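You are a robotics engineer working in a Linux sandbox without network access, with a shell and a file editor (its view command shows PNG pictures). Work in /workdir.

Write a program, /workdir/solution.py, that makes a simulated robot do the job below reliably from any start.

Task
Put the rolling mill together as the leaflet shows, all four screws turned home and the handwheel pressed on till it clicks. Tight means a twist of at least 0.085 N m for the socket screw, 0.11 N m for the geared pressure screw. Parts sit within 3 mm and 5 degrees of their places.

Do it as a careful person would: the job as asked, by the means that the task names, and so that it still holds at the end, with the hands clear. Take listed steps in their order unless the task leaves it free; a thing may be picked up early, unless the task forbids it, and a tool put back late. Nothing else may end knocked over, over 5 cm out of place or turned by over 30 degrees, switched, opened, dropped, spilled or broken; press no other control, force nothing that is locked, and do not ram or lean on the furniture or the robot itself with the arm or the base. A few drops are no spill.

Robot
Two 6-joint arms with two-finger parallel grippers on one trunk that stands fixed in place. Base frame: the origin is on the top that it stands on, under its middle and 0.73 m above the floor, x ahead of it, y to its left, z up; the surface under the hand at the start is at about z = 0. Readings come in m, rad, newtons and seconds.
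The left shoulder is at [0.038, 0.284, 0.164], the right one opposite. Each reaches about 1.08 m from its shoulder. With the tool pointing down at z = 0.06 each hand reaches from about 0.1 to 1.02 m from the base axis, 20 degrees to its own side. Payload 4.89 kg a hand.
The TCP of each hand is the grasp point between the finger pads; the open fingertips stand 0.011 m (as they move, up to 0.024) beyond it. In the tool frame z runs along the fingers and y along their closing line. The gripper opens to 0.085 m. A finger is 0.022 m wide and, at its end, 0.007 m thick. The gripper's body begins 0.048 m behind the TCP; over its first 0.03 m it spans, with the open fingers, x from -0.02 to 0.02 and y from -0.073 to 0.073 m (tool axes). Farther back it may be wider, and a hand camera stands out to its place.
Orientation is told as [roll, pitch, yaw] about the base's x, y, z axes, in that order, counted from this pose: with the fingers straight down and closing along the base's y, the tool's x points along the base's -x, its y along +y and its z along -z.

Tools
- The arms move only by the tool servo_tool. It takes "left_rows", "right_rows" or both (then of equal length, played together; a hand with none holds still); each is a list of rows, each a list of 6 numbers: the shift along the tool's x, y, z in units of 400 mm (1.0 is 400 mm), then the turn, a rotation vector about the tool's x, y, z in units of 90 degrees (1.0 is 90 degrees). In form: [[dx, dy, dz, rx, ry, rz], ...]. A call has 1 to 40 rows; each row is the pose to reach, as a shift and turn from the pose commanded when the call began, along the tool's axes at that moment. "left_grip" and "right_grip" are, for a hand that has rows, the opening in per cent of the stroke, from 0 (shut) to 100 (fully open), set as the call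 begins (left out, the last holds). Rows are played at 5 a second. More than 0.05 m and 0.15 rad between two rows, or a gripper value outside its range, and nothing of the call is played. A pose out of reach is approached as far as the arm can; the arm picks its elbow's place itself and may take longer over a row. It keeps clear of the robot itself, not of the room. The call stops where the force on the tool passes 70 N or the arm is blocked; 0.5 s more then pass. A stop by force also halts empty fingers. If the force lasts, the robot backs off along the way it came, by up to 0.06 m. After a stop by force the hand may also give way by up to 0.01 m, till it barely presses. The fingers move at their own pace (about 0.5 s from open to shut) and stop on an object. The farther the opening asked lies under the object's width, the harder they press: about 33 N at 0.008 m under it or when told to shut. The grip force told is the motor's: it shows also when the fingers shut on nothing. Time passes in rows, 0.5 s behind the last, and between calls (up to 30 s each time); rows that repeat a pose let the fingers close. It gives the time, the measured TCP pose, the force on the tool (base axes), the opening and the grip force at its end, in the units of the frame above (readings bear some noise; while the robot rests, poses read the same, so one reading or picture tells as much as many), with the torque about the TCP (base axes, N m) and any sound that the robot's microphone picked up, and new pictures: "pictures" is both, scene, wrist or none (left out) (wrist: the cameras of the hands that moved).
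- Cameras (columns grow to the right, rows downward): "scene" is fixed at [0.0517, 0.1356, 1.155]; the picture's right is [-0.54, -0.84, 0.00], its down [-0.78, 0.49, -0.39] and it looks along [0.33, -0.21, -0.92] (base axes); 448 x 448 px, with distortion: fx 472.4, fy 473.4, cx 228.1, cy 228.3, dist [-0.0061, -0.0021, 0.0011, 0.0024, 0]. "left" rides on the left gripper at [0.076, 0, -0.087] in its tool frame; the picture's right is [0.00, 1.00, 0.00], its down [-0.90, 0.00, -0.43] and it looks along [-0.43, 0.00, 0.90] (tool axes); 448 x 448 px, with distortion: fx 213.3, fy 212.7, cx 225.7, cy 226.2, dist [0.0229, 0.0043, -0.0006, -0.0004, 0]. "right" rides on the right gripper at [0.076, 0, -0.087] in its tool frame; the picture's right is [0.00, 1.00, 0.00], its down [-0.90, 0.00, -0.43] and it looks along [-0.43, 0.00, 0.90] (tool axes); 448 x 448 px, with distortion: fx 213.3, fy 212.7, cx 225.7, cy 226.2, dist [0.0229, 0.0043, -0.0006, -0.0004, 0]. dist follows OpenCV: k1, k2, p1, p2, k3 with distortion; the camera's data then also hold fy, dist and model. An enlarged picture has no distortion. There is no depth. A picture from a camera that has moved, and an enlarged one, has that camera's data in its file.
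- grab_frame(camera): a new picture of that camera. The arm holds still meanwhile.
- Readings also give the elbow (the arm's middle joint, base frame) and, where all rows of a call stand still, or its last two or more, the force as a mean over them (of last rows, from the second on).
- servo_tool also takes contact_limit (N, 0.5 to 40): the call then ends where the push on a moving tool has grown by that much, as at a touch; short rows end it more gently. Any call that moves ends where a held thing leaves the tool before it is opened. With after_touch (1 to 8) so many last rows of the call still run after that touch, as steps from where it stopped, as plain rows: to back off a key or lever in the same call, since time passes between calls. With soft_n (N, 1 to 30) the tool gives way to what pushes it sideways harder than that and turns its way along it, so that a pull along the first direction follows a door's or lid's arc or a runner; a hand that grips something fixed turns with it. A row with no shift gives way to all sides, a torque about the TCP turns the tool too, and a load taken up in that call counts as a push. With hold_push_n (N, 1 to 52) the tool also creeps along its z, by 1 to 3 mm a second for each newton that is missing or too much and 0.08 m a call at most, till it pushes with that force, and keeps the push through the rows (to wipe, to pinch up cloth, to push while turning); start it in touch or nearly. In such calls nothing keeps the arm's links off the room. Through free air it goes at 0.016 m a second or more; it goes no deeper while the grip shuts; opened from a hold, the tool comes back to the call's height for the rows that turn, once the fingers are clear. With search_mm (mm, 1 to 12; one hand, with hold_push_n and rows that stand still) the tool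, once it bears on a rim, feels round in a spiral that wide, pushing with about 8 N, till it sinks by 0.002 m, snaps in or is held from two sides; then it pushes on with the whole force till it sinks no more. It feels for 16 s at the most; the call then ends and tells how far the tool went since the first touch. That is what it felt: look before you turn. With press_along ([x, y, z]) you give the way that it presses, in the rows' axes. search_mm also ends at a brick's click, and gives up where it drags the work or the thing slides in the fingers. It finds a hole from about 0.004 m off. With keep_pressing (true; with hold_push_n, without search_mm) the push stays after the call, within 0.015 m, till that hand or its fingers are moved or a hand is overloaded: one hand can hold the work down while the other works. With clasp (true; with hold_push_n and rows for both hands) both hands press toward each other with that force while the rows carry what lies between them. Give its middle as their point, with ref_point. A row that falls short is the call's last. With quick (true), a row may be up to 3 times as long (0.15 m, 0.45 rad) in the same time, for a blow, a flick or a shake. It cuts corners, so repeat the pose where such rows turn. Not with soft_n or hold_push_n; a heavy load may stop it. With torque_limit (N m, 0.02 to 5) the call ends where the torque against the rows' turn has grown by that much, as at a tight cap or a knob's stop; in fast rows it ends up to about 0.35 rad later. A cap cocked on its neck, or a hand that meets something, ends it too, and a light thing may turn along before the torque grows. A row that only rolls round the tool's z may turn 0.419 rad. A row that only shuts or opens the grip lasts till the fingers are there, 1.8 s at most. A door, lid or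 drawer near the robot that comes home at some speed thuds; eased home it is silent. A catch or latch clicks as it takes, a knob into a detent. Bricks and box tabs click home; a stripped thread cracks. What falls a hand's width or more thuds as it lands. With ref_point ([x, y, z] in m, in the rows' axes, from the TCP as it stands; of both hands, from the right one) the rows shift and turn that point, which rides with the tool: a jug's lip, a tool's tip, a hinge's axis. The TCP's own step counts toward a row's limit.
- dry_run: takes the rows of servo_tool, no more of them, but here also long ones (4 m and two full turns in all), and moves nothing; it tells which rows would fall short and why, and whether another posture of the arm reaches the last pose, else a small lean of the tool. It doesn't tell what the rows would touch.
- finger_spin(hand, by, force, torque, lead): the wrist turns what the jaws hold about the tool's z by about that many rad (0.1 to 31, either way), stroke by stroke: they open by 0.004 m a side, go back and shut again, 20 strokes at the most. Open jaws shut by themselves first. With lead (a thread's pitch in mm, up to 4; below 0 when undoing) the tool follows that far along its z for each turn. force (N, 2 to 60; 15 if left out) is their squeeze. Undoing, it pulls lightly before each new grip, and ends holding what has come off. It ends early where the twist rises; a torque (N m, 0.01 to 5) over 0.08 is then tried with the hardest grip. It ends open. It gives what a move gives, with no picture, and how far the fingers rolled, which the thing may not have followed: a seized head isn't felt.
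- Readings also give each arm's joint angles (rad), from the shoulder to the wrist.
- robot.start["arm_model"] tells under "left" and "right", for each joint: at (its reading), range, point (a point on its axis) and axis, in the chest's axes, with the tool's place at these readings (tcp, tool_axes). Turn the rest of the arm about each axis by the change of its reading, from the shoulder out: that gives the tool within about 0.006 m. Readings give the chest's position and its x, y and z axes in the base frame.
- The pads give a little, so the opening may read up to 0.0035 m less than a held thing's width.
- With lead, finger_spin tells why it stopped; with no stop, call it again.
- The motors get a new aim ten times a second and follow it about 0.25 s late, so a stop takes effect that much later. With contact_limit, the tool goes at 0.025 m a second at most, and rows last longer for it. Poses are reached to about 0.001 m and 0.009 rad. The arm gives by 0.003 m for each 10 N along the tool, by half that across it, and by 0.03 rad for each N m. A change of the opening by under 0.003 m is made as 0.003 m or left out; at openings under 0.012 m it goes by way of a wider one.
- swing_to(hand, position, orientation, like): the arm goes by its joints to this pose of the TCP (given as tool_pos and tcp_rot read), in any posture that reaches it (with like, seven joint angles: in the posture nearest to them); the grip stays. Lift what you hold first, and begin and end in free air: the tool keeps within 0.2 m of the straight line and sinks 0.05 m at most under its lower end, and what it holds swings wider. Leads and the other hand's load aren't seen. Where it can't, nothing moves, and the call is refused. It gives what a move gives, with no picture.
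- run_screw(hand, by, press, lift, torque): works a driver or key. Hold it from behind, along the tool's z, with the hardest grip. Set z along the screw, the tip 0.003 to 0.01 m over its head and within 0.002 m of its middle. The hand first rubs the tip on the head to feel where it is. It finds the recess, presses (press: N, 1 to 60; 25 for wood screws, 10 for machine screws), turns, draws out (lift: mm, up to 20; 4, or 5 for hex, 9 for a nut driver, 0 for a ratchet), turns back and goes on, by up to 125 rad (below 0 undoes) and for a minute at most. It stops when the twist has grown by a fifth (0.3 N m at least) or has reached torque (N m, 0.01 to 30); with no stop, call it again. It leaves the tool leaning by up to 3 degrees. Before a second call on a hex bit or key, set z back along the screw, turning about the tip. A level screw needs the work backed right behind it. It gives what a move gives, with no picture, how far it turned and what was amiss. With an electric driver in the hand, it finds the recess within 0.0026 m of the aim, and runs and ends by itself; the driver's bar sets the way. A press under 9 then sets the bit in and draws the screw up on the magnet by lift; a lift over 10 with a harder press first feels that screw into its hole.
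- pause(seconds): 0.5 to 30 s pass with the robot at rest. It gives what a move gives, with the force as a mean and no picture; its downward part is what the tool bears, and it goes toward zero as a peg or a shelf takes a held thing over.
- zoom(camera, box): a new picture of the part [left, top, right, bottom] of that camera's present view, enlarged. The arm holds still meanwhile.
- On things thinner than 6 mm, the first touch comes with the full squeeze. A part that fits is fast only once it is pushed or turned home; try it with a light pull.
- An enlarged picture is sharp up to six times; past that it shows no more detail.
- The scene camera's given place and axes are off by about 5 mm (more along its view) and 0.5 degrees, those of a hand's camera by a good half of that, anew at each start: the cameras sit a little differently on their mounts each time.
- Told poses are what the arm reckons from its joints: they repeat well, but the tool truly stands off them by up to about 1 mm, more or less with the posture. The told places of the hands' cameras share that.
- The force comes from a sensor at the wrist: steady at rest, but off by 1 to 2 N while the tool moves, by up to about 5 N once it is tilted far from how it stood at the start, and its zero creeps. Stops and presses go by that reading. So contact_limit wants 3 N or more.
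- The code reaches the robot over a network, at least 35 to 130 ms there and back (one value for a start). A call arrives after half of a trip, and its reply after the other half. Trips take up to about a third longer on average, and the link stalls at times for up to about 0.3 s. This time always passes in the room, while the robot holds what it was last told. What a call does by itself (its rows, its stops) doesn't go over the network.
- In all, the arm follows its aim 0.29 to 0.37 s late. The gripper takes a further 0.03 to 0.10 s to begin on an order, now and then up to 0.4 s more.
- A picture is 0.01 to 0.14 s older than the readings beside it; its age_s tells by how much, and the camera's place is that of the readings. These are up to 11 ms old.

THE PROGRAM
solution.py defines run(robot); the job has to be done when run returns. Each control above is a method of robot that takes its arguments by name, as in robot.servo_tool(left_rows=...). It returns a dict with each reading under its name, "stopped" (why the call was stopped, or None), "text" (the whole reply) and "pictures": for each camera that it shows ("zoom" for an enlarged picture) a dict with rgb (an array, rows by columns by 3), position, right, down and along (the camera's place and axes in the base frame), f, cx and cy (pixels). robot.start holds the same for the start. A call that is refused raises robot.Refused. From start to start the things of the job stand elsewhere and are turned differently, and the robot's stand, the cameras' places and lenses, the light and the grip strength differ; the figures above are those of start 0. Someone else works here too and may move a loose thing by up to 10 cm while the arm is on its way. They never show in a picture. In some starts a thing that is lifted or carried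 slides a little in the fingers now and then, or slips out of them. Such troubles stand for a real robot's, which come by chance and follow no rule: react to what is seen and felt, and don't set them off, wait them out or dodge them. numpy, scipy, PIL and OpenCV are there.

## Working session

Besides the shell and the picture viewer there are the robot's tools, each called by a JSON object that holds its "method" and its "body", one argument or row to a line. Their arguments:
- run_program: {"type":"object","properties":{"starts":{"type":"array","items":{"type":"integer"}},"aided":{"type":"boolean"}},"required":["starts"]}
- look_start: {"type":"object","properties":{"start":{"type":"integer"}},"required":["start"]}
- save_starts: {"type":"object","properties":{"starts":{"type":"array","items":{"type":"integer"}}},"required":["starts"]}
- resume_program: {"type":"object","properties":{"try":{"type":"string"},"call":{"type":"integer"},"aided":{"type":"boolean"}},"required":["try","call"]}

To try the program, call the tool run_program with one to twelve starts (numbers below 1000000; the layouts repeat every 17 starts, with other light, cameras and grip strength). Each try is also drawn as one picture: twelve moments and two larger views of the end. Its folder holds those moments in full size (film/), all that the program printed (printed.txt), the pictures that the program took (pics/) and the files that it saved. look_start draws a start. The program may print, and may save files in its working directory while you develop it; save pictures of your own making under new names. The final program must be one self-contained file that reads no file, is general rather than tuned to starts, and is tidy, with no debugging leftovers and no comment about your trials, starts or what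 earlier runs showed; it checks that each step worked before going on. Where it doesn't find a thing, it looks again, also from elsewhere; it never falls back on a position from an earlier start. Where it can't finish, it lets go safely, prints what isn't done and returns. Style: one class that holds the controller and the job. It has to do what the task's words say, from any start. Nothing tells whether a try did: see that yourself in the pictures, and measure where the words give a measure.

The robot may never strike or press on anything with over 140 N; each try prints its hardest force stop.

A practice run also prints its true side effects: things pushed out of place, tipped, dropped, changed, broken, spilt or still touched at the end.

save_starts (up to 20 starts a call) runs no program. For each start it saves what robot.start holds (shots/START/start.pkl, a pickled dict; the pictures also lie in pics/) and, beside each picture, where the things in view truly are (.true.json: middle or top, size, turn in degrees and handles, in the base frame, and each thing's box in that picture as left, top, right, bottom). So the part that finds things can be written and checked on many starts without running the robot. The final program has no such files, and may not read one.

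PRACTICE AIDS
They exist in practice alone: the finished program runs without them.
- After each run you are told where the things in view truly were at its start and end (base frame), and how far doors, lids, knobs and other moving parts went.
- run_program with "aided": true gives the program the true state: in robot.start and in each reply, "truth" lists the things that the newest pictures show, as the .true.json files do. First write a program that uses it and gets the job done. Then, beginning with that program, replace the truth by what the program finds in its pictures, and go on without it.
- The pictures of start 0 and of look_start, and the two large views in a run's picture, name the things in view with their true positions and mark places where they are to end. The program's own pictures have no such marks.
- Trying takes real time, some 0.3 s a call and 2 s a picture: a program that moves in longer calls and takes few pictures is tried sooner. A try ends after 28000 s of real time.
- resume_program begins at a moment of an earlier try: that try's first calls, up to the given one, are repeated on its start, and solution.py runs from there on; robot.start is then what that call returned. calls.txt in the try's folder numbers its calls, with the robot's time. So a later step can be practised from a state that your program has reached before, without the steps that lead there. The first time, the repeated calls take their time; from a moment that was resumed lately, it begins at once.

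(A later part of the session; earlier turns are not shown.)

{"method": "run_program", "body": {
  "starts": [17,18,19,21,23,25,27,13],
  "aided": true
}}

```text
start 17: the program did not end by itself; ended at 32 s after 60 calls; force stops 0; side effects: none; picture: runs/032_start17/film.png
truly, at the start (base frame, m): bronze bearing middle [0.157, -0.01, 0.009], turned -71.0 degrees; bronze bearing middle [0.642, 0.243, 0.009], turned 86.0 degrees; white nylon saddle middle [0.504, 0.103, 0.019], turned -78.0 degrees; white nylon saddle middle [0.551, 0.254, 0.019], turned 110.0 degrees; black pressure block middle [0.248, 0.007, 0.009], turned 166.0 degrees; black pressure block middle [0.476, -0.03, 0.009], turned -135.0 degrees; long roller middle [0.278, 0.149, 0.031], turned -177.0 degrees; short roller middle [0.349, 0.164, 0.031], turned -177.0 degrees; red gear guard middle [0.456, 0.237, 0.059], turned 13.0 degrees; blue bridge middle [0.197, -0.094, 0.02], turned 166.0 degrees; geared tee handle middle [0.397, -0.439, 0.027], turned -169.0 degrees; socket screw middle [0.389, -0.324, 0.01], turned -174.0 degrees; socket screw middle [0.224, -0.173, 0.004], turned -175.0 degrees; geared pressure screw middle [0.31, -0.074, 0.021], turned -76.0 degrees; geared pressure screw middle [0.491, -0.154, 0.021], turned 51.0 degrees; black handwheel middle [0.462, -0.292, 0.053], turned 1.0 degrees
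truly, at the end (base frame, m): bronze bearing middle [0.157, -0.01, 0.009], turned -71.0 degrees; bronze bearing middle [0.642, 0.243, 0.009], turned 86.0 degrees; white nylon saddle middle [0.504, 0.103, 0.019], turned -78.0 degrees; white nylon saddle middle [0.551, 0.254, 0.019], turned 110.0 degrees; black pressure block middle [0.248, 0.007, 0.009], turned 166.0 degrees; black pressure block middle [0.476, -0.03, 0.009], turned -135.0 degrees; long roller middle [0.278, 0.149, 0.031], turned -177.0 degrees; short roller middle [0.349, 0.164, 0.031], turned -177.0 degrees; red gear guard middle [0.456, 0.237, 0.059], turned 13.0 degrees; blue bridge middle [0.197, -0.094, 0.02], turned 166.0 degrees; geared tee handle middle [0.397, -0.439, 0.027], turned -169.0 degrees; socket screw middle [0.389, -0.324, 0.01], turned -174.0 degrees; socket screw middle [0.224, -0.173, 0.004], turned -175.0 degrees; geared pressure screw middle [0.31, -0.074, 0.021], turned -76.0 degrees; geared pressure screw middle [0.491, -0.154, 0.021], turned 51.0 degrees; black handwheel middle [0.462, -0.292, 0.053], turned 1.0 degrees

start 18: the simulator could not run this start; take another

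start 19: the program ran to its end; ended at 338 s after 216 calls; force stops 0; side effects: none; picture: runs/032_start19/film.png
truly, at the start (base frame, m): bronze bearing middle [0.35, 0.136, 0.009], turned 71.0 degrees; bronze bearing middle [0.52, 0.185, 0.009], turned -20.0 degrees; white nylon saddle middle [0.649, 0.26, 0.019], turned -137.0 degrees; white nylon saddle middle [0.507, -0.083, 0.019], turned -18.0 degrees; black pressure block middle [0.419, 0.144, 0.009], turned -98.0 degrees; black pressure block middle [0.511, 0.053, 0.009], turned -84.0 degrees; long roller middle [0.193, 0.145, 0.031], turned -172.0 degrees; short roller middle [0.262, 0.166, 0.031], turned -172.0 degrees; red gear guard middle [0.393, 0.24, 0.059], turned -74.0 degrees; blue bridge middle [0.154, -0.246, 0.023], turned -118.0 degrees; geared tee handle middle [0.308, -0.433, 0.027], turned -171.0 degrees; socket screw middle [0.36, -0.286, 0.01], turned -45.0 degrees; socket screw middle [0.189, -0.112, 0.004], turned 171.0 degrees; geared pressure screw middle [0.269, -0.096, 0.021], turned 11.0 degrees; geared pressure screw middle [0.439, 0.039, 0.021], turned 103.0 degrees; black handwheel middle [0.435, -0.27, 0.053], turned -4.0 degrees
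truly, at the end (base frame, m): bronze bearing middle [0.35, 0.136, 0.009], turned 71.0 degrees; bronze bearing middle [0.52, 0.185, 0.009], turned -20.0 degrees; white nylon saddle middle [0.649, 0.26, 0.019], turned -137.0 degrees; white nylon saddle middle [0.507, -0.083, 0.019], turned -18.0 degrees; black pressure block middle [0.419, 0.144, 0.009], turned -98.0 degrees; black pressure block middle [0.511, 0.053, 0.009], turned -84.0 degrees; long roller middle [0.193, 0.145, 0.031], turned -172.0 degrees; short roller middle [0.262, 0.166, 0.031], turned -172.0 degrees; red gear guard middle [0.393, 0.24, 0.059], turned -74.0 degrees; blue bridge middle [0.154, -0.246, 0.023], turned -118.0 degrees; geared tee handle middle [0.308, -0.433, 0.027], turned -171.0 degrees; socket screw middle [0.221, -0.021, 0.004], turned -24.0 degrees; socket screw middle [0.188, -0.111, 0.004], turned 172.0 degrees; geared pressure screw middle [0.269, -0.096, 0.021], turned 11.0 degrees; geared pressure screw middle [0.439, 0.039, 0.021], turned 103.0 degrees; black handwheel middle [0.435, -0.27, 0.053], turned -4.0 degrees
fetched 2 troubles 0
wall False 0.7504 0.75

start 21: the program ran to its end; ended at 345 s after 219 calls; force stops 0; side effects: none; picture: runs/032_start21/film.png
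truly, at the start (base frame, m): bronze bearing middle [0.466, 0.149, 0.009], turned -58.0 degrees; bronze bearing middle [0.571, -0.056, 0.009], turned -153.0 degrees; white nylon saddle middle [0.073, -0.062, 0.019], turned -111.0 degrees; white nylon saddle middle [0.489, 0.027, 0.019], turned -42.0 degrees; black pressure block middle [0.644, -0.042, 0.009], turned 2.0 degrees; black pressure block middle [0.579, 0.023, 0.009], turned -91.0 degrees; long roller middle [0.306, -0.037, 0.031], turned -174.0 degrees; short roller middle [0.377, -0.019, 0.031], turned -174.0 degrees; red gear guard middle [0.487, -0.178, 0.059], turned 101.0 degrees; blue bridge middle [0.224, -0.237, 0.02], turned -17.0 degrees; geared tee handle middle [0.114, -0.542, 0.021], turned 180.0 degrees; socket screw middle [0.514, -0.408, 0.01], turned -73.0 degrees; socket screw middle [0.486, -0.402, 0.007], turned 67.0 degrees; geared pressure screw middle [0.235, -0.382, 0.021], turned -101.0 degrees; geared pressure screw middle [0.459, -0.556, 0.027], turned 108.0 degrees; black handwheel middle [0.481, -0.48, 0.053], turned 0.0 degrees
truly, at the end (base frame, m): bronze bearing middle [0.466, 0.149, 0.009], turned -58.0 degrees; bronze bearing middle [0.571, -0.056, 0.009], turned -153.0 degrees; white nylon saddle middle [0.489, 0.027, 0.019], turned -42.0 degrees; black pressure block middle [0.644, -0.042, 0.009], turned 2.0 degrees; black pressure block middle [0.579, 0.023, 0.009], turned -91.0 degrees; long roller middle [0.306, -0.037, 0.031], turned -174.0 degrees; short roller middle [0.377, -0.019, 0.031], turned -174.0 degrees; red gear guard middle [0.487, -0.178, 0.059], turned 101.0 degrees; blue bridge middle [0.224, -0.237, 0.02], turned -17.0 degrees; geared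 tee handle middle [0.114, -0.542, 0.021], turned 180.0 degrees; socket screw middle [0.2, -0.02, 0.004], turned -7.0 degrees; socket screw middle [0.486, -0.402, 0.007], turned 67.0 degrees; geared pressure screw middle [0.235, -0.382, 0.021], turned -101.0 degrees; black handwheel middle [0.481, -0.48, 0.053], turned 0.0 degrees; lotus leaflet middle [0.617, 0.32, 0.133], turned -90.0 degrees
fetched 2 troubles 1
wall False 0.7501 0.753

start 23: the program ran to its end; ended at 372 s after 239 calls; force stops 0; side effects: none; picture: runs/032_start23/film.png
truly, at the start (base frame, m): bronze bearing middle [0.39, -0.127, 0.009], turned -31.0 degrees; bronze bearing middle [0.544, -0.046, 0.009], turned -16.0 degrees; white nylon saddle middle [0.623, -0.13, 0.019], turned -134.0 degrees; white nylon saddle middle [0.509, -0.265, 0.019], turned 17.0 degrees; black pressure block middle [0.241, -0.436, 0.009], turned -138.0 degrees; long roller middle [0.223, -0.146, 0.031], turned 174.0 degrees; short roller middle [0.295, -0.143, 0.031], turned 174.0 degrees; red gear guard middle [0.451, -0.196, 0.059], turned -129.0 degrees; blue bridge middle [0.18, -0.622, 0.02], turned -154.0 degrees; geared tee handle middle [0.332, -0.756, 0.027], turned -126.0 degrees; socket screw middle [0.187, -0.394, 0.004], turned 153.0 degrees; socket screw middle [0.282, -0.634, 0.01], turned -112.0 degrees; geared pressure screw middle [0.195, -0.742, 0.021], turned -75.0 degrees; geared pressure screw middle [0.475, -0.507, 0.027], turned -64.0 degrees; black handwheel middle [0.481, -0.58, 0.053], turned 0.0 degrees; yellow hex key middle [0.479, -0.726, 0.064], turned -90.0 degrees
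truly, at the end (base frame, m): bronze bearing middle [0.39, -0.127, 0.009], turned -31.0 degrees; bronze bearing middle [0.544, -0.046, 0.009], turned -16.0 degrees; white nylon saddle middle [0.623, -0.13, 0.019], turned -134.0 degrees; white nylon saddle middle [0.509, -0.265, 0.019], turned 17.0 degrees; black pressure block middle [0.241, -0.436, 0.009], turned -138.0 degrees; black pressure block middle [0.207, -0.297, 0.009], turned 5.0 degrees; long roller middle [0.223, -0.146, 0.031], turned 174.0 degrees; short roller middle [0.295, -0.143, 0.031], turned 174.0 degrees; red gear guard middle [0.451, -0.196, 0.059], turned -129.0 degrees; blue bridge middle [0.18, -0.622, 0.02], turned -154.0 degrees; geared tee handle middle [0.332, -0.756, 0.027], turned -126.0 degrees; socket screw middle [0.44, -0.041, 0.004], turned -135.0 degrees; socket screw middle [0.325, -0.665, 0.01], turned -79.0 degrees; geared pressure screw middle [0.195, -0.742, 0.021], turned -75.0 degrees; geared pressure screw middle [0.475, -0.507, 0.027], turned -64.0 degrees; black handwheel middle [0.481, -0.58, 0.053], turned 0.0 degrees
fetched 2 troubles 3
wall False 0.7494 0.753

start 25: the program ran to its end; ended at 279 s after 162 calls; force stops 0; side effects: none; picture: runs/032_start25/film.png
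truly, at the start (base frame, m): bronze bearing middle [0.495, 0.274, 0.009], turned 2.0 degrees; bronze bearing middle [0.516, 0.183, 0.009], turned -107.0 degrees; white nylon saddle middle [0.372, 0.125, 0.019], turned 150.0 degrees; white nylon saddle middle [0.265, -0.027, 0.019], turned -12.0 degrees; black pressure block middle [0.488, -0.129, 0.009], turned 171.0 degrees; black pressure block middle [0.451, 0.189, 0.009], turned 127.0 degrees; long roller middle [0.19, 0.117, 0.031], turned -178.0 degrees; short roller middle [0.261, 0.131, 0.031], turned -178.0 degrees; red gear guard middle [0.616, 0.217, 0.059], turned 81.0 degrees; blue bridge middle [0.205, -0.246, 0.024], turned 45.0 degrees; geared tee handle middle [0.329, -0.435, 0.027], turned 103.0 degrees; socket screw middle [0.249, -0.397, 0.01], turned -159.0 degrees; socket screw middle [0.457, -0.33, 0.01], turned 78.0 degrees; geared pressure screw middle [0.489, 0.023, 0.021], turned 109.0 degrees; geared pressure screw middle [0.185, -0.396, 0.021], turned -80.0 degrees; black handwheel middle [0.478, -0.276, 0.053], turned -1.0 degrees
truly, at the end (base frame, m): bronze bearing middle [0.495, 0.274, 0.009], turned 2.0 degrees; bronze bearing middle [0.516, 0.183, 0.009], turned -107.0 degrees; white nylon saddle middle [0.372, 0.125, 0.019], turned 150.0 degrees; white nylon saddle middle [0.265, -0.027, 0.019], turned -12.0 degrees; black pressure block middle [0.488, -0.129, 0.009], turned 171.0 degrees; black pressure block middle [0.451, 0.189, 0.009], turned 127.0 degrees; long roller middle [0.19, 0.117, 0.031], turned -178.0 degrees; short roller middle [0.261, 0.131, 0.031], turned -178.0 degrees; red gear guard middle [0.616, 0.217, 0.059], turned 81.0 degrees; blue bridge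 middle [0.205, -0.246, 0.024], turned 45.0 degrees; geared tee handle middle [0.329, -0.435, 0.027], turned 103.0 degrees; socket screw middle [0.204, -0.1, 0.004], turned 62.0 degrees; socket screw middle [0.457, -0.331, 0.01], turned 79.0 degrees; geared pressure screw middle [0.489, 0.023, 0.021], turned 109.0 degrees; geared pressure screw middle [0.185, -0.396, 0.021], turned -80.0 degrees; black handwheel middle [0.478, -0.276, 0.053], turned -1.0 degrees
fetched 2 troubles 1
wall False 0.75 0.747

start 27: the program ran to its end; ended at 417 s after 270 calls; force stops 0; side effects: none; picture: runs/032_start27/film.png
truly, at the start (base frame, m): bronze bearing middle [0.464, -0.209, 0.009], turned 132.0 degrees; bronze bearing middle [0.484, 0.0, 0.009], turned -1.0 degrees; white nylon saddle middle [0.273, -0.362, 0.019], turned 100.0 degrees; white nylon saddle middle [0.551, -0.135, 0.019], turned 11.0 degrees; black pressure block middle [0.464, -0.065, 0.009], turned 71.0 degrees; black pressure block middle [0.544, -0.055, 0.009], turned -140.0 degrees; long roller middle [0.231, -0.154, 0.031], turned 173.0 degrees; short roller middle [0.304, -0.152, 0.031], turned 173.0 degrees; red gear guard middle [0.643, -0.119, 0.059], turned 16.0 degrees; blue bridge middle [0.326, -0.604, 0.032], turned 76.0 degrees; geared tee handle middle [0.132, -0.641, 0.021], turned 51.0 degrees; socket screw middle [0.208, -0.688, 0.004], turned 176.0 degrees; socket screw middle [0.402, -0.764, 0.009], turned -109.0 degrees; geared pressure screw middle [0.482, -0.297, 0.021], turned 98.0 degrees; geared pressure screw middle [0.467, -0.441, 0.021], turned 106.0 degrees; black handwheel middle [0.481, -0.58, 0.053], turned 0.0 degrees
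truly, at the end (base frame, m): bronze bearing middle [0.464, -0.209, 0.009], turned 132.0 degrees; bronze bearing middle [0.484, 0.0, 0.009], turned -1.0 degrees; white nylon saddle middle [0.273, -0.362, 0.019], turned 100.0 degrees; white nylon saddle middle [0.551, -0.135, 0.019], turned 11.0 degrees; black pressure block middle [0.464, -0.065, 0.009], turned 71.0 degrees; black pressure block middle [0.544, -0.055, 0.009], turned -140.0 degrees; long roller middle [0.231, -0.154, 0.031], turned 173.0 degrees; short roller middle [0.304, -0.152, 0.031], turned 173.0 degrees; red gear guard middle [0.643, -0.119, 0.059], turned 16.0 degrees; blue bridge middle [0.326, -0.604, 0.032], turned 76.0 degrees; socket screw middle [0.422, -0.141, 0.004], turned -171.0 degrees; socket screw middle [0.428, -0.222, 0.004], turned -124.0 degrees; geared pressure screw middle [0.482, -0.297, 0.021], turned 98.0 degrees; geared pressure screw middle [0.467, -0.441, 0.021], turned 106.0 degrees; black handwheel middle [0.481, -0.58, 0.053], turned 0.0 degrees; rolling mill leaflet middle [0.642, -0.4, 0.133], turned -90.0 degrees
fetched 2 troubles 3
wall False 0.7502 0.75

start 13: the program ran to its end; ended at 410 s after 228 calls; force stops 0; side effects: none; picture: runs/032_start13/film.png
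truly, at the start (base frame, m): bronze bearing middle [0.473, -0.03, 0.009], turned 102.0 degrees; bronze bearing middle [0.493, 0.108, 0.009], turned 87.0 degrees; white nylon saddle middle [0.642, 0.157, 0.019], turned 138.0 degrees; white nylon saddle middle [0.479, 0.247, 0.019], turned 129.0 degrees; black pressure block middle [0.212, -0.104, 0.009], turned 2.0 degrees; black pressure block middle [0.405, 0.183, 0.009], turned 48.0 degrees; long roller middle [0.205, 0.088, 0.031], turned -148.0 degrees; short roller middle [0.261, 0.135, 0.031], turned -148.0 degrees; red gear guard middle [0.604, 0.227, 0.059], turned 104.0 degrees; blue bridge middle [0.291, -0.228, 0.032], turned -113.0 degrees; geared tee handle middle [0.382, -0.472, 0.026], turned 129.0 degrees; socket screw middle [0.388, -0.179, 0.004], turned 159.0 degrees; socket screw middle [0.467, -0.374, 0.01], turned 65.0 degrees; geared pressure screw middle [0.184, -0.36, 0.021], turned -147.0 degrees; geared pressure screw middle [0.097, -0.101, 0.021], turned 136.0 degrees; black handwheel middle [0.481, -0.28, 0.053], turned 0.0 degrees
truly, at the end (base frame, m): bronze bearing middle [0.473, -0.03, 0.009], turned 102.0 degrees; bronze bearing middle [0.493, 0.108, 0.009], turned 87.0 degrees; white nylon saddle middle [0.642, 0.157, 0.019], turned 138.0 degrees; white nylon saddle middle [0.479, 0.247, 0.019], turned 129.0 degrees; black pressure block middle [0.212, -0.104, 0.009], turned 2.0 degrees; black pressure block middle [0.405, 0.183, 0.009], turned 48.0 degrees; long roller middle [0.205, 0.088, 0.031], turned -148.0 degrees; short roller middle [0.261, 0.135, 0.031], turned -148.0 degrees; red gear guard middle [0.604, 0.227, 0.059], turned 104.0 degrees; blue bridge middle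 [0.291, -0.228, 0.032], turned -113.0 degrees; geared tee handle middle [0.382, -0.472, 0.026], turned 129.0 degrees; socket screw middle [0.388, -0.179, 0.004], turned 96.0 degrees; socket screw middle [0.399, 0.098, 0.004], turned -67.0 degrees; geared pressure screw middle [0.184, -0.36, 0.021], turned -147.0 degrees; geared pressure screw middle [0.097, -0.101, 0.021], turned 136.0 degrees; black handwheel middle [0.481, -0.28, 0.053], turned 0.0 degrees
fetched 2 troubles 2
wall False 0.7503 0.753
```

```bash
cd /workdir; ls runs/032_start17 runs/032_start18; cat runs/032_start17/printed.txt | tail -5; tail -3 runs/032_start17/log.txt | cut -c1-200; tail -2 runs/032_start17/calls.txt; free -m; cat /sys/fs/cgroup/memory.max /sys/fs/cgroup/memory.events 2>/dev/null; for s in 19 21 23 25 27 13; do echo == $s; grep -e TROUBLE -e examined -e "grip sock" -e FETCHED -e SEARCH -e "STEP" runs/032_start$s/log.txt | sed 's/socket screw//' | cut -c1-190; done
```

```text
runs/032_start17:
calls.txt
film
film.png
log.txt
pics
pics_60.pkl
printed.txt
solution.py
v

runs/032_start18:
log.txt
pics
pics_60.pkl
printed.txt
solution.py
v
[60 t31 r101]  match leaflet 7 score 0.43 at [ 621.07 -120.77  131.24] moved [ 0.87 -2.27  0.    0.    0.    1.08]
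[60 t31 r101]  match leaflet 7 score 0.46 at [599.33 522.15 131.24] moved [ 0.13  4.65  0.    0.    0.   -0.08]
[60 t31 r110] find frame [(0.53, 383, -65, 68)]
59 31.7 s zoom
60 31.8 s zoom
               total        used        free      shared  buff/cache   available
Mem:            3984         369        3336          13         505        3615
Swap:              0           0           0
== 19
[118 t68 r1208] STEP 10
[144 t140 r1269] examined  True [ 188.15 -111.85    4.31] up [ 0.99 -0.01  0.1 ] true off [ 0.85 -0.15 -0.31] 0.49/61(1) 0.49/60(1) 0.30/11(186) 0.25/6(294)
[144 t140 r1269] grip  right cost 4.34 open 30 tool z [-0.04  0.15 -0.99] at [ 193.55 -130.19   27.13]
[149 t152 r1278] FETCHED
[155 t161 r1289] STEP 11
[164 t198 r1340] examined  True [ 359.17 -286.     10.31] up [ 0.98 -0.18  0.1 ] true off [ 0.83  0.   -0.31] 0.41/34(0) 0.41/34(2) 0.25/3(113) 0.25/2(319)
[172 t238 r1415] examined  True [ 359.11 -285.96   10.31] up [ 0.98 -0.16  0.1 ] true off [ 0.89 -0.04 -0.31] 0.43/46(0) 0.43/46(6) 0.42/45(8) 0.26/4(307)
[177 t253 r1435] examined  True [ 359.11 -285.96   10.31] up [ 0.99 -0.13  0.1 ] true off [ 0.89 -0.04 -0.31] 0.42/57(1) 0.42/56(4) 0.41/54(10) 0.41/54(11)
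[177 t253 r1444] grip  right cost 5.25 open 33 tool z [ 0.  0. -1.] at [ 365.06 -286.1    30.36]
[197 t299 r1483] examined  True [220.66 -22.23   4.31] up [0.99 0.13 0.1 ] true off [ 0.34  1.23 -0.31] 0.56/71(1) 0.55/69(8) 0.56/69(1) 0.33/19(206)
[197 t299 r1484] grip  right cost 2.70 open 30 tool z [ 0.01 -0.41 -0.91] at [220.47  -8.52  27.89]
[202 t310 r1492] FETCHED
== 21
[60 t29 r871] STEP 10
[91 t74 r938] examined  False [ 511.72 -405.79   11.14] up [0.99 0.   0.1 ] true off [ 2.28 -2.21 -1.14] 0.25/3(27) 0.24/1(208) 0.22/-2(302) 0.16/-13(44)
[91 t74 r938] TROUBLE the  is not where it was
[92 t78 r941] SEARCH  [ 511.72 -405.79   11.14] true off [ 2.28 -2.21 -1.14]
[117 t132 r1182] examined  True [ 486.64 -401.26    7.45] up [0.9  0.12 0.42] true off [-0.64 -0.74 -0.45] 0.46/48(0) 0.33/20(37) 0.22/-3(202) 0.14/-11(262)
[144 t180 r1232] examined  True [ 484.24 -402.02    9.1 ] up [0.9  0.13 0.41] true off [ 1.76  0.02 -2.1 ] 0.52/63(1) 0.52/62(7) 0.52/62(2) 0.24/2(274)
[144 t180 r1232] grip  left cost 5.97 open 30 tool z [ 0.15 -0.07 -0.99] at [ 494.08 -406.72   36.8 ]
[149 t191 r1241] FETCHED
[155 t201 r1253] STEP 11
[172 t233 r1292] examined  True [ 514.2  -412.7    11.14] up [0.99 0.08 0.1 ] true off [-0.2  -0.3  -1.14] 0.39/54(2) 0.39/53(8) 0.38/52(9) 0.38/52(4)
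[178 t253 r1319] examined  True [ 514.5  -412.05   11.14] up [ 0.96 -0.28  0.1 ] true off [-0.5  -0.95 -1.14] 0.42/86(2) 0.42/85(4) 0.42/85(5) 0.42/85(4)
[178 t253 r1327] grip  right cost 2.72 open 30 tool z [ 0.  0. -1.] at [ 511.52 -411.64   31.9 ]
[202 t311 r1387] examined  True [198.5  -21.72   6.31] up [ 0.96 -0.25  0.1 ] true off [ 0.5   1.72 -2.31] 0.57/64(3) 0.57/64(11) 0.57/64(5) 0.00/-52(300)
[202 t311 r1388] grip  left cost 2.62 open 30 tool z [ 0.01  0.63 -0.78] at [198.32 -38.9   29.05]
[207 t322 r1398] FETCHED
== 23
[60 t29 r876] STEP 10
[87 t65 r929] examined  True [ 282.18 -635.03   10.16] up [0.99 0.07 0.1 ] true off [-0.18  1.03 -0.16] 0.55/68(1) 0.55/67(3) 0.55/67(1) 0.36/22(169)
[87 t65 r929] grip  right cost 5.78 open 30 tool z [-0.15 -0.38 -0.91] at [ 287.22 -622.29   33.73]
[93 t79 r944] TROUBLE the fingers missed the 
[103 t95 r1150] examined  False [ 282.18 -635.03   10.16] up [0.99 0.07 0.1 ] true off [ 43.82 -28.97  -0.16] 0.00/0(70) 0.00/-4(288) 0.09/-20(179) 0.09/-20(171)
[103 t95 r1150] TROUBLE the  is not where it was
[104 t128 r1170] SEARCH  [ 282.18 -635.03   10.16] true off [ 43.82 -28.97  -0.16]
[129 t152 r1211] examined  True [ 326.09 -663.89    9.86] up [-0.99 -0.    0.1 ] true off [-0.09 -0.11  0.14] 0.45/53(0) 0.44/52(3) 0.44/51(7) 0.43/50(10)
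[139 t171 r1231] examined  True [ 325.56 -664.54    9.86] up [-0.99  0.    0.1 ] true off [0.44 0.54 0.14] 0.47/56(1) 0.47/55(3) 0.27/6(174) 0.24/1(299)
[139 t171 r1231] grip  right cost 5.20 open 30 tool z [-0.15  0.04 -0.99] at [ 344.04 -669.35   32.97]
[144 t183 r1241] FETCHED
[150 t193 r1252] STEP 11
[160 t210 r1277] examined  True [ 187.62 -393.77    4.16] up [ 0.99 -0.01  0.1 ] true off [-0.62 -0.23 -0.16] 0.45/51(3) 0.45/51(3) 0.45/50(10) 0.44/49(4)
[160 t210 r1279] grip  right cost 4.21 open 46 tool z [-0.38 -0.59 -0.71] at [ 191.49 -386.87   26.16]
[166 t226 r1292] TROUBLE the fingers missed the 
[176 t244 r1317] examined  True [ 175.28 -394.49    3.86] up [-0.98  0.19  0.1 ] true off [-0.28 -0.51  0.14] 0.44/50(1) 0.43/49(11) 0.43/49(13) 0.43/48(13)
[199 t283 r1364] examined  True [ 175.97 -394.94    1.42] up [-0.96  0.25  0.1 ] true off [-0.97 -0.06  2.58] 0.45/52(1) 0.45/51(1) 0.45/51(5) 0.45/51(9)
[199 t283 r1370] grip  left cost 3.29 open 46 tool z [-0.38 -0.59 -0.71] at [ 179.75 -388.04   23.71]
[222 t336 r1422] examined  True [438.44 -41.39   3.93] up [-0.5   0.86  0.1 ] true off [0.56 0.39 0.07] 0.51/55(2) 0.51/55(5) 0.30/15(10) 0.18/-15(302)
[222 t336 r1423] grip  right cost 2.43 open 30 tool z [-0.45  0.44 -0.78] at [450.6  -53.49  26.89]
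[227 t346 r1431] FETCHED
== 25
[60 t26 r273] STEP 10
[88 t91 r939] examined  True [ 455.79 -329.46   11.35] up [0.99 0.05 0.1 ] true off [ 1.21 -0.54 -1.35] 0.62/80(2) 0.62/80(8) 0.62/80(8) 0.37/28(204)
[88 t91 r940] grip  right cost 5.95 open 22 tool z [ 0.4   0.09 -0.91] at [ 442.46 -332.63   34.93]
[94 t104 r956] FETCHED
[100 t113 r972] STEP 11
[110 t169 r1212] examined  True [ 248.48 -397.39   11.35] up [0.99 0.04 0.1 ] true off [ 0.52  0.39 -1.35] 0.41/32(3) 0.41/31(9) 0.40/31(3) 0.40/31(3)
[110 t169 r1218] grip  right cost 5.41 open 46 tool z [-0.26  0.01 -0.97] at [ 244.3  -397.46   34.35]
[129 t211 r1261] examined  True [ 200.3  -100.04    5.35] up [0.99 0.11 0.1 ] true off [ 0.7   0.04 -1.35] 0.56/75(2) 0.56/74(2) 0.30/12(180) 0.22/-3(288)
[129 t211 r1261] grip  right cost 4.02 open 30 tool z [ 0.16  0.   -0.99] at [ 181.18 -100.4    28.17]
[135 t224 r1272] TROUBLE the fingers missed the 
[143 t238 r1288] examined  True [201.81 -99.27   5.35] up [0.99 0.   0.1 ] true off [ 1.19  0.27 -1.35] 0.53/73(2) 0.53/72(11) 0.32/19(320) 0.25/5(292)
[143 t238 r1289] grip  right cost 5.49 open 30 tool z [ 0.41  0.   -0.91] at [188.11 -99.3   28.93]
[148 t250 r1298] FETCHED
== 27
[60 t29 r290] STEP 10
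[87 t97 r949] examined  True [ 209.06 -688.87    4.05] up [0.99 0.03 0.1 ] true off [-1.06  0.87 -0.05] 0.50/62(1) 0.49/60(4) 0.49/60(5) 0.33/17(180)
[87 t97 r950] grip  right cost 4.77 open 22 tool z [-0.07 -0.14 -0.99] at [ 218.1  -672.03   26.87]
[94 t110 r964] TROUBLE the fingers missed the 
[113 t138 r1206] examined  True [ 402.65 -763.62    8.84] up [ 0.1   0.92 -0.38] true off [-0.65 -0.38  0.16] 0.51/116(1) 0.51/116(5) 0.51/114(2) 0.26/6(319)
[118 t176 r1218] examined  True [ 402.23 -763.9     8.95] up [ 0.15  0.91 -0.39] true off [-0.23 -0.1   0.05] 0.49/130(1) 0.49/130(1) 0.30/26(24) 0.24/-2(319)
[118 t176 r1220] grip  right cost 3.58 open 26 tool z [ 0.15  0.45 -0.88] at [ 402.3  -763.24   34.73]
[137 t213 r1260] examined  True [ 401.1  -139.99    3.93] up [0.15 0.98 0.1 ] true off [-0.1  -0.01  0.07] 0.51/60(2) 0.50/58(2) 0.49/56(13) 0.34/21(201)
[137 t213 r1260] grip  right cost 2.69 open 30 tool z [-0.41 -0.02 -0.91] at [ 414.78 -139.5    27.63]
[142 t223 r1269] TROUBLE the  slipped out
[143 t225 r1271] SEARCH  [ 400.85 -140.28   44.2 ] true off [ 27.15 -81.72 -40.2 ]
[169 t253 r1314] examined  True [ 428.25 -221.62    4.05] up [ 0.99 -0.    0.1 ] true off [-0.25 -0.38 -0.05] 0.37/35(0) 0.37/34(5) 0.37/34(8) 0.37/33(7)
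[179 t269 r1333] examined  True [ 427.5  -222.1     4.05] up [0.99 0.07 0.1 ] true off [ 0.5   0.1  -0.05] 0.49/60(0) 0.48/58(11) 0.27/6(181) 0.00/-53(314)
[179 t269 r1333] grip  right cost 5.57 open 17 tool z [-0.08  0.13 -0.99] at [ 437.22 -238.57   26.87]
[184 t281 r1343] FETCHED
[190 t291 r1353] STEP 11
[200 t308 r1372] examined  False [ 209.06 -688.87    4.05] up [0.99 0.03 0.1 ] true off [-16.06  53.87  -0.05] 0.00/-31(203) 0.00/-36(46) 0.00/-37(108) 0.00/-37(110)
[200 t308 r1372] TROUBLE the  is not where it was
[201 t312 r1375] SEARCH  [ 209.06 -688.87    4.05] true off [-16.06  53.87  -0.05]
[226 t339 r1421] examined  True [ 193.42 -635.07    3.96] up [ 0.38 -0.92  0.1 ] true off [-0.42  0.07  0.04] 0.40/39(2) 0.40/39(4) 0.40/38(8) 0.39/37(13)
[236 t353 r1437] examined  True [ 194.31 -635.07    3.96] up [ 0.36 -0.93  0.1 ] true off [-1.31  0.07  0.04] 0.53/69(1) 0.52/66(11) 0.51/66(7) 0.25/2(182)
[236 t353 r1438] grip  right cost 2.34 open 30 tool z [-0.24 -0.09 -0.97] at [ 196.27 -623.67   27.07]
[254 t386 r1476] examined  True [ 420.92 -141.03    4.  ] up [ 0.63 -0.77  0.1 ] true off [0.08 0.03 0.  ] 0.59/77(0) 0.59/76(7) 0.31/14(200) 0.16/-16(292)
[254 t386 r1477] grip  right cost 2.71 open 30 tool z [-0.01  0.41 -0.91] at [ 421.42 -154.72   27.63]
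[259 t396 r1484] FETCHED
== 13
[60 t32 r283] STEP 10
[89 t109 r959] examined  True [ 387.53 -179.38    4.59] up [0.99 0.03 0.1 ] true off [ 0.47  0.38 -0.59] 0.53/63(1) 0.53/63(2) 0.52/62(6) 0.34/21(204)
[94 t114 r970] examined  True [ 387.87 -179.63    4.59] up [0.99 0.01 0.1 ] true off [ 0.13  0.63 -0.59] 0.51/79(1) 0.50/78(4) 0.50/76(11) 0.29/16(205)
[94 t114 r970] grip  right cost 4.78 open 30 tool z [-0.59  0.22 -0.78] at [ 403.95 -185.68   27.33]
[99 t126 r983] FETCHED
[105 t136 r996] STEP 11
[116 t186 r1239] examined  True [ 466.48 -373.77   10.59] up [ 0.99 -0.    0.1 ] true off [ 0.52 -0.23 -0.59] 0.50/68(1) 0.50/67(2) 0.50/67(1) 0.30/13(315)
[116 t186 r1254] grip  right cost 4.02 open 30 tool z [ 0.17 -0.2  -0.97] at [ 469.12 -376.82   33.6 ]
[122 t216 r1274] TROUBLE the fingers missed the 
[131 t245 r1316] examined  False [ 466.48 -373.77   10.59] up [ 0.99 -0.    0.1 ] true off [-5.48 52.77 -0.59] 0.00/0(304) 0.00/0(323) 0.00/-5(62) 0.00/-7(155)
[131 t245 r1316] TROUBLE the  is not where it was
[132 t249 r1318] SEARCH  [ 466.48 -373.77   10.59] true off [-5.48 52.77 -0.59]
[157 t276 r1359] examined  True [ 460.97 -321.94   10.59] up [ 0.99 -0.    0.1 ] true off [ 0.03  0.94 -0.59] 0.46/53(2) 0.46/53(7) 0.46/53(7) 0.24/-0(317)
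[166 t290 r1380] examined  True [ 461.23 -322.12   10.59] up [0.99 0.07 0.1 ] true off [-0.23  1.12 -0.59] 0.45/53(1) 0.45/52(8) 0.44/52(9) 0.44/52(6)
[166 t290 r1384] grip  right cost 3.47 open 46 tool z [ 0. -0. -1.] at [ 461.15 -322.1    30.63]
[211 t375 r1473] examined  True [401.08  99.74   5.19] up [0.99 0.09 0.1 ] true off [-1.08 -0.74 -1.19] 0.63/78(1) 0.62/77(12) 0.62/76(7) 0.27/8(201)
[211 t375 r1473] grip  left cost 2.44 open 30 tool z [-0.45 -0.44 -0.78] at [413.27 111.86  27.92]
[216 t386 r1481] FETCHED
```

```bash
cd /workdir && ls && wc -l src/* && cat build.sh && ls foot tools && free -m && nproc
```

```text
build.sh
data
foot
lg.sh
pics
runs
shots
solution.py
src
start0
tools
v
   222 src/10_geom.py
   130 src/15_pictures.py
   150 src/20_arm.py
   282 src/30_parts.py
   225 src/35_finding.py
   122 src/40_posing.py
   184 src/50_control.py
    89 src/60_look.py
   120 src/62_close.py
   177 src/65_survey.py
   247 src/70_handle.py
   122 src/75_drive.py
   133 src/80_job.py
  2203 total
#!/bin/bash
# build.sh FOOTER  -> solution.py
cd /workdir; cat src/[0-9]*.py > solution.py; cat "$1" >> solution.py; python -c "
import importlib.util as u; s=u.spec_from_file_location('s','/workdir/solution.py'); m=u.module_from_spec(s); s.loader.exec_module(m)"
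foot:
a.py
b.py
carry.py
dabmap.py
full.py
mix.py
slip.py
sock.py
survey.py

tools:
__pycache__
base0.py
cfg.json
crop.py
det.py
det2.sh
dettest.py
dev.py
ed.py
exload.py
exshow.py
extest.py
kin.py
meas.py
mock.py
mock2.sh
mont.py
off.py
plan2.sh
plantest.py
showlog.py
spot.py
surv.py
why.py
               total        used        free      shared  buff/cache   available
Mem:            3984         362        3344          13         504        3621
Swap:              0           0           0
2
```

```bash
cd /workdir && cat src/80_job.py
```

```text
    # ------------------------------------------------------------ the job

    def fetch(self, name, seat):
        """Takes a part of this kind in a grasp that can bring it to the seat, by way of a free place if need be."""
        plans = [(self.plan(part, seat), part) for part in self.named(name, "loose")]
        parts = [part for _, part in sorted(plans, key=lambda plan: plan[0].cost if plan[0] else 99)]
        for freeing, part in itertools.product((False, True), parts):
            for _ in range(5):
                chosen = self.take(part, seat)
                if chosen and chosen.put is None:
                    return part, chosen
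                if chosen:
                    self.put_down(chosen.put)
                elif not (freeing and self.clear_round(part, seat)):
                    break
        self.barred = {hand: [] for hand in HANDS}
        raise RuntimeError(f"the fingers find no hold on the {name}")

    def clear_round(self, part, seat):
        """Moves a loose neighbour that keeps the fingers from the part to a free place; tells whether there was one."""
        near = [t for t in self.things if t is not part and t.state == "loose" and t.kind.axis != "y"
                and norm(middle(t) - middle(part)) < t.kind.radius + 0.12]
        near.sort(key=lambda t: norm((middle(t) - middle(part))[:2]) - t.kind.radius)
        everything = self.things
        for count, other in enumerate(near[:3], 1):
            self.things = [t for t in everything if not any(t is gone for gone in near[:count])]
            helps, self.things = self.choose(part, seat), everything
            if helps and (chosen := self.take(other, None)):
                self.put_down(chosen.put)
                return True
        return False

    def mount(self, name, seat):
        """Brings a part of this kind to the seat and lets go of it there."""
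        part, chosen = self.fetch(name, seat)
        hand = chosen.hand
        self.insert(part, seat, chosen)
        self.let_go(self.held.width + 8.5)
        part.state = "mounted"
        self.set_frame(self.frame.pose)
        away = -self.aims[hand][:3, 2] if name == "wheel" else Z
        self.glide(hand, shift(*away * 0.03) @ self.aims[hand], 10)
        self.glide(hand, shift(*away * 0.04) @ self.aims[hand])
        return part

    def on_seat(self, name, seat):
        """The part that is at this seat already, or None."""
        for part in self.named(name, "loose", "mounted"):
            way, place = self.way_in(part.kind), self.frame.pose @ seat
            off = middle(part) - apply(place, part.kind.centre)
            aside = off - way * np.clip(off @ way, 0, (part.kind.proud + 4) * MM)
            if norm(aside) < 0.004 and difference(part.kind, part.pose, shift(*off) @ place) < 0.025:
                if part.state == "loose":
                    part.state, part.seat, part.hand = "mounted", seat, self.hand_for(middle(part))
                return part
        return None

    def fasten(self, part):
        """Makes sure that a part sits on its seat, turning or pressing it home where it has to be."""
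        name, proud = part.kind.name, part.kind.proud
        if not self.stands_within(part, 2.2 + 3 * (proud > 0) + proud + 6 * (name == "wheel")):
            part.state = "lost"
            raise RuntimeError(f"the {name} is not on its seat")
        if part.kind.thread and not (self.drive(part) and self.stands_within(part, 2.2)):
            raise RuntimeError(f"the {name} is not turned home")
        if name == "wheel":
            self.press_wheel(part)
            if not (self.stands_within(part, 2.2) and self.clicked):
                raise RuntimeError("the wheel has not clicked on")
        if name == "bridge":
            self.things = [t for t in self.things if t is not part]
            self.frame.kind = KINDS["bridged frame"]

    def recover(self):
        """After a mishap: lifts the hands clear and puts back what is held."""
        for hand in HANDS:
            self.aims[hand] = self.tool(hand)
            if self.tool(hand)[2, 3] < 0.25:
                self.glide(hand, shift(z=0.03) @ self.aims[hand], 15)
        if self.held:
            self.barred[self.held.hand].append(self.held.taken.tool)
            self.put_down(self.held.taken)

    def step(self, name, seat):
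        """One step of the leaflet, tried again after a mishap."""
        trouble, self.clicked = None, False
        self.barred = {hand: [] for hand in HANDS}
        for _ in range(8):
            try:
                if trouble:
                    self.recover()
                for part in self.things:
                    if part.state == "lost" and (part.kind.name == name or part.hand):
                        self.search(part)
                return self.fasten(self.on_seat(name, seat) or self.mount(name, seat))
            except (RuntimeError, self.robot.Refused) as error:
                self.report(error)
                if "not to be found" in str(error) and str(error) == str(trouble):
                    break
                trouble = error
        raise RuntimeError(str(trouble))

    def report(self, trouble):
        print("trying again:", trouble)

    def withdraw(self):
        """Lets go of what is still held, on whatever lies below it, and parks the hands."""
        if self.held:
            with contextlib.suppress(RuntimeError, self.robot.Refused):
                self.recover()
        if self.held:
            hand = self.held.hand
            with contextlib.suppress(RuntimeError):
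                self.glide(hand, shift(z=self.table - self.tool(hand)[2, 3]) @ self.tool(hand), 4)
                self.let_go(self.held.width + 10)
            self.glide(hand, self.aims[hand] @ shift(z=-0.06), 10)
        for hand in HANDS:
            with contextlib.suppress(RuntimeError, self.robot.Refused):
                self.travel(hand, min(PARKING[hand], key=lambda place: apart(self.tool(hand), place)))

    def assemble(self):
        """The whole job, in the leaflet's order."""
        done = 0
        try:
            self.survey()
            for name, seat in LEAFLET_ORDER:
                self.step(name, seat)
                done += 1
        except (RuntimeError, self.robot.Refused) as error:
            print(f"Stopped: {error}. Not fitted: {', '.join(name for name, _ in LEAFLET_ORDER[done:])}.")
        else:
            print("The rolling mill is put together.")
        self.withdraw()
```

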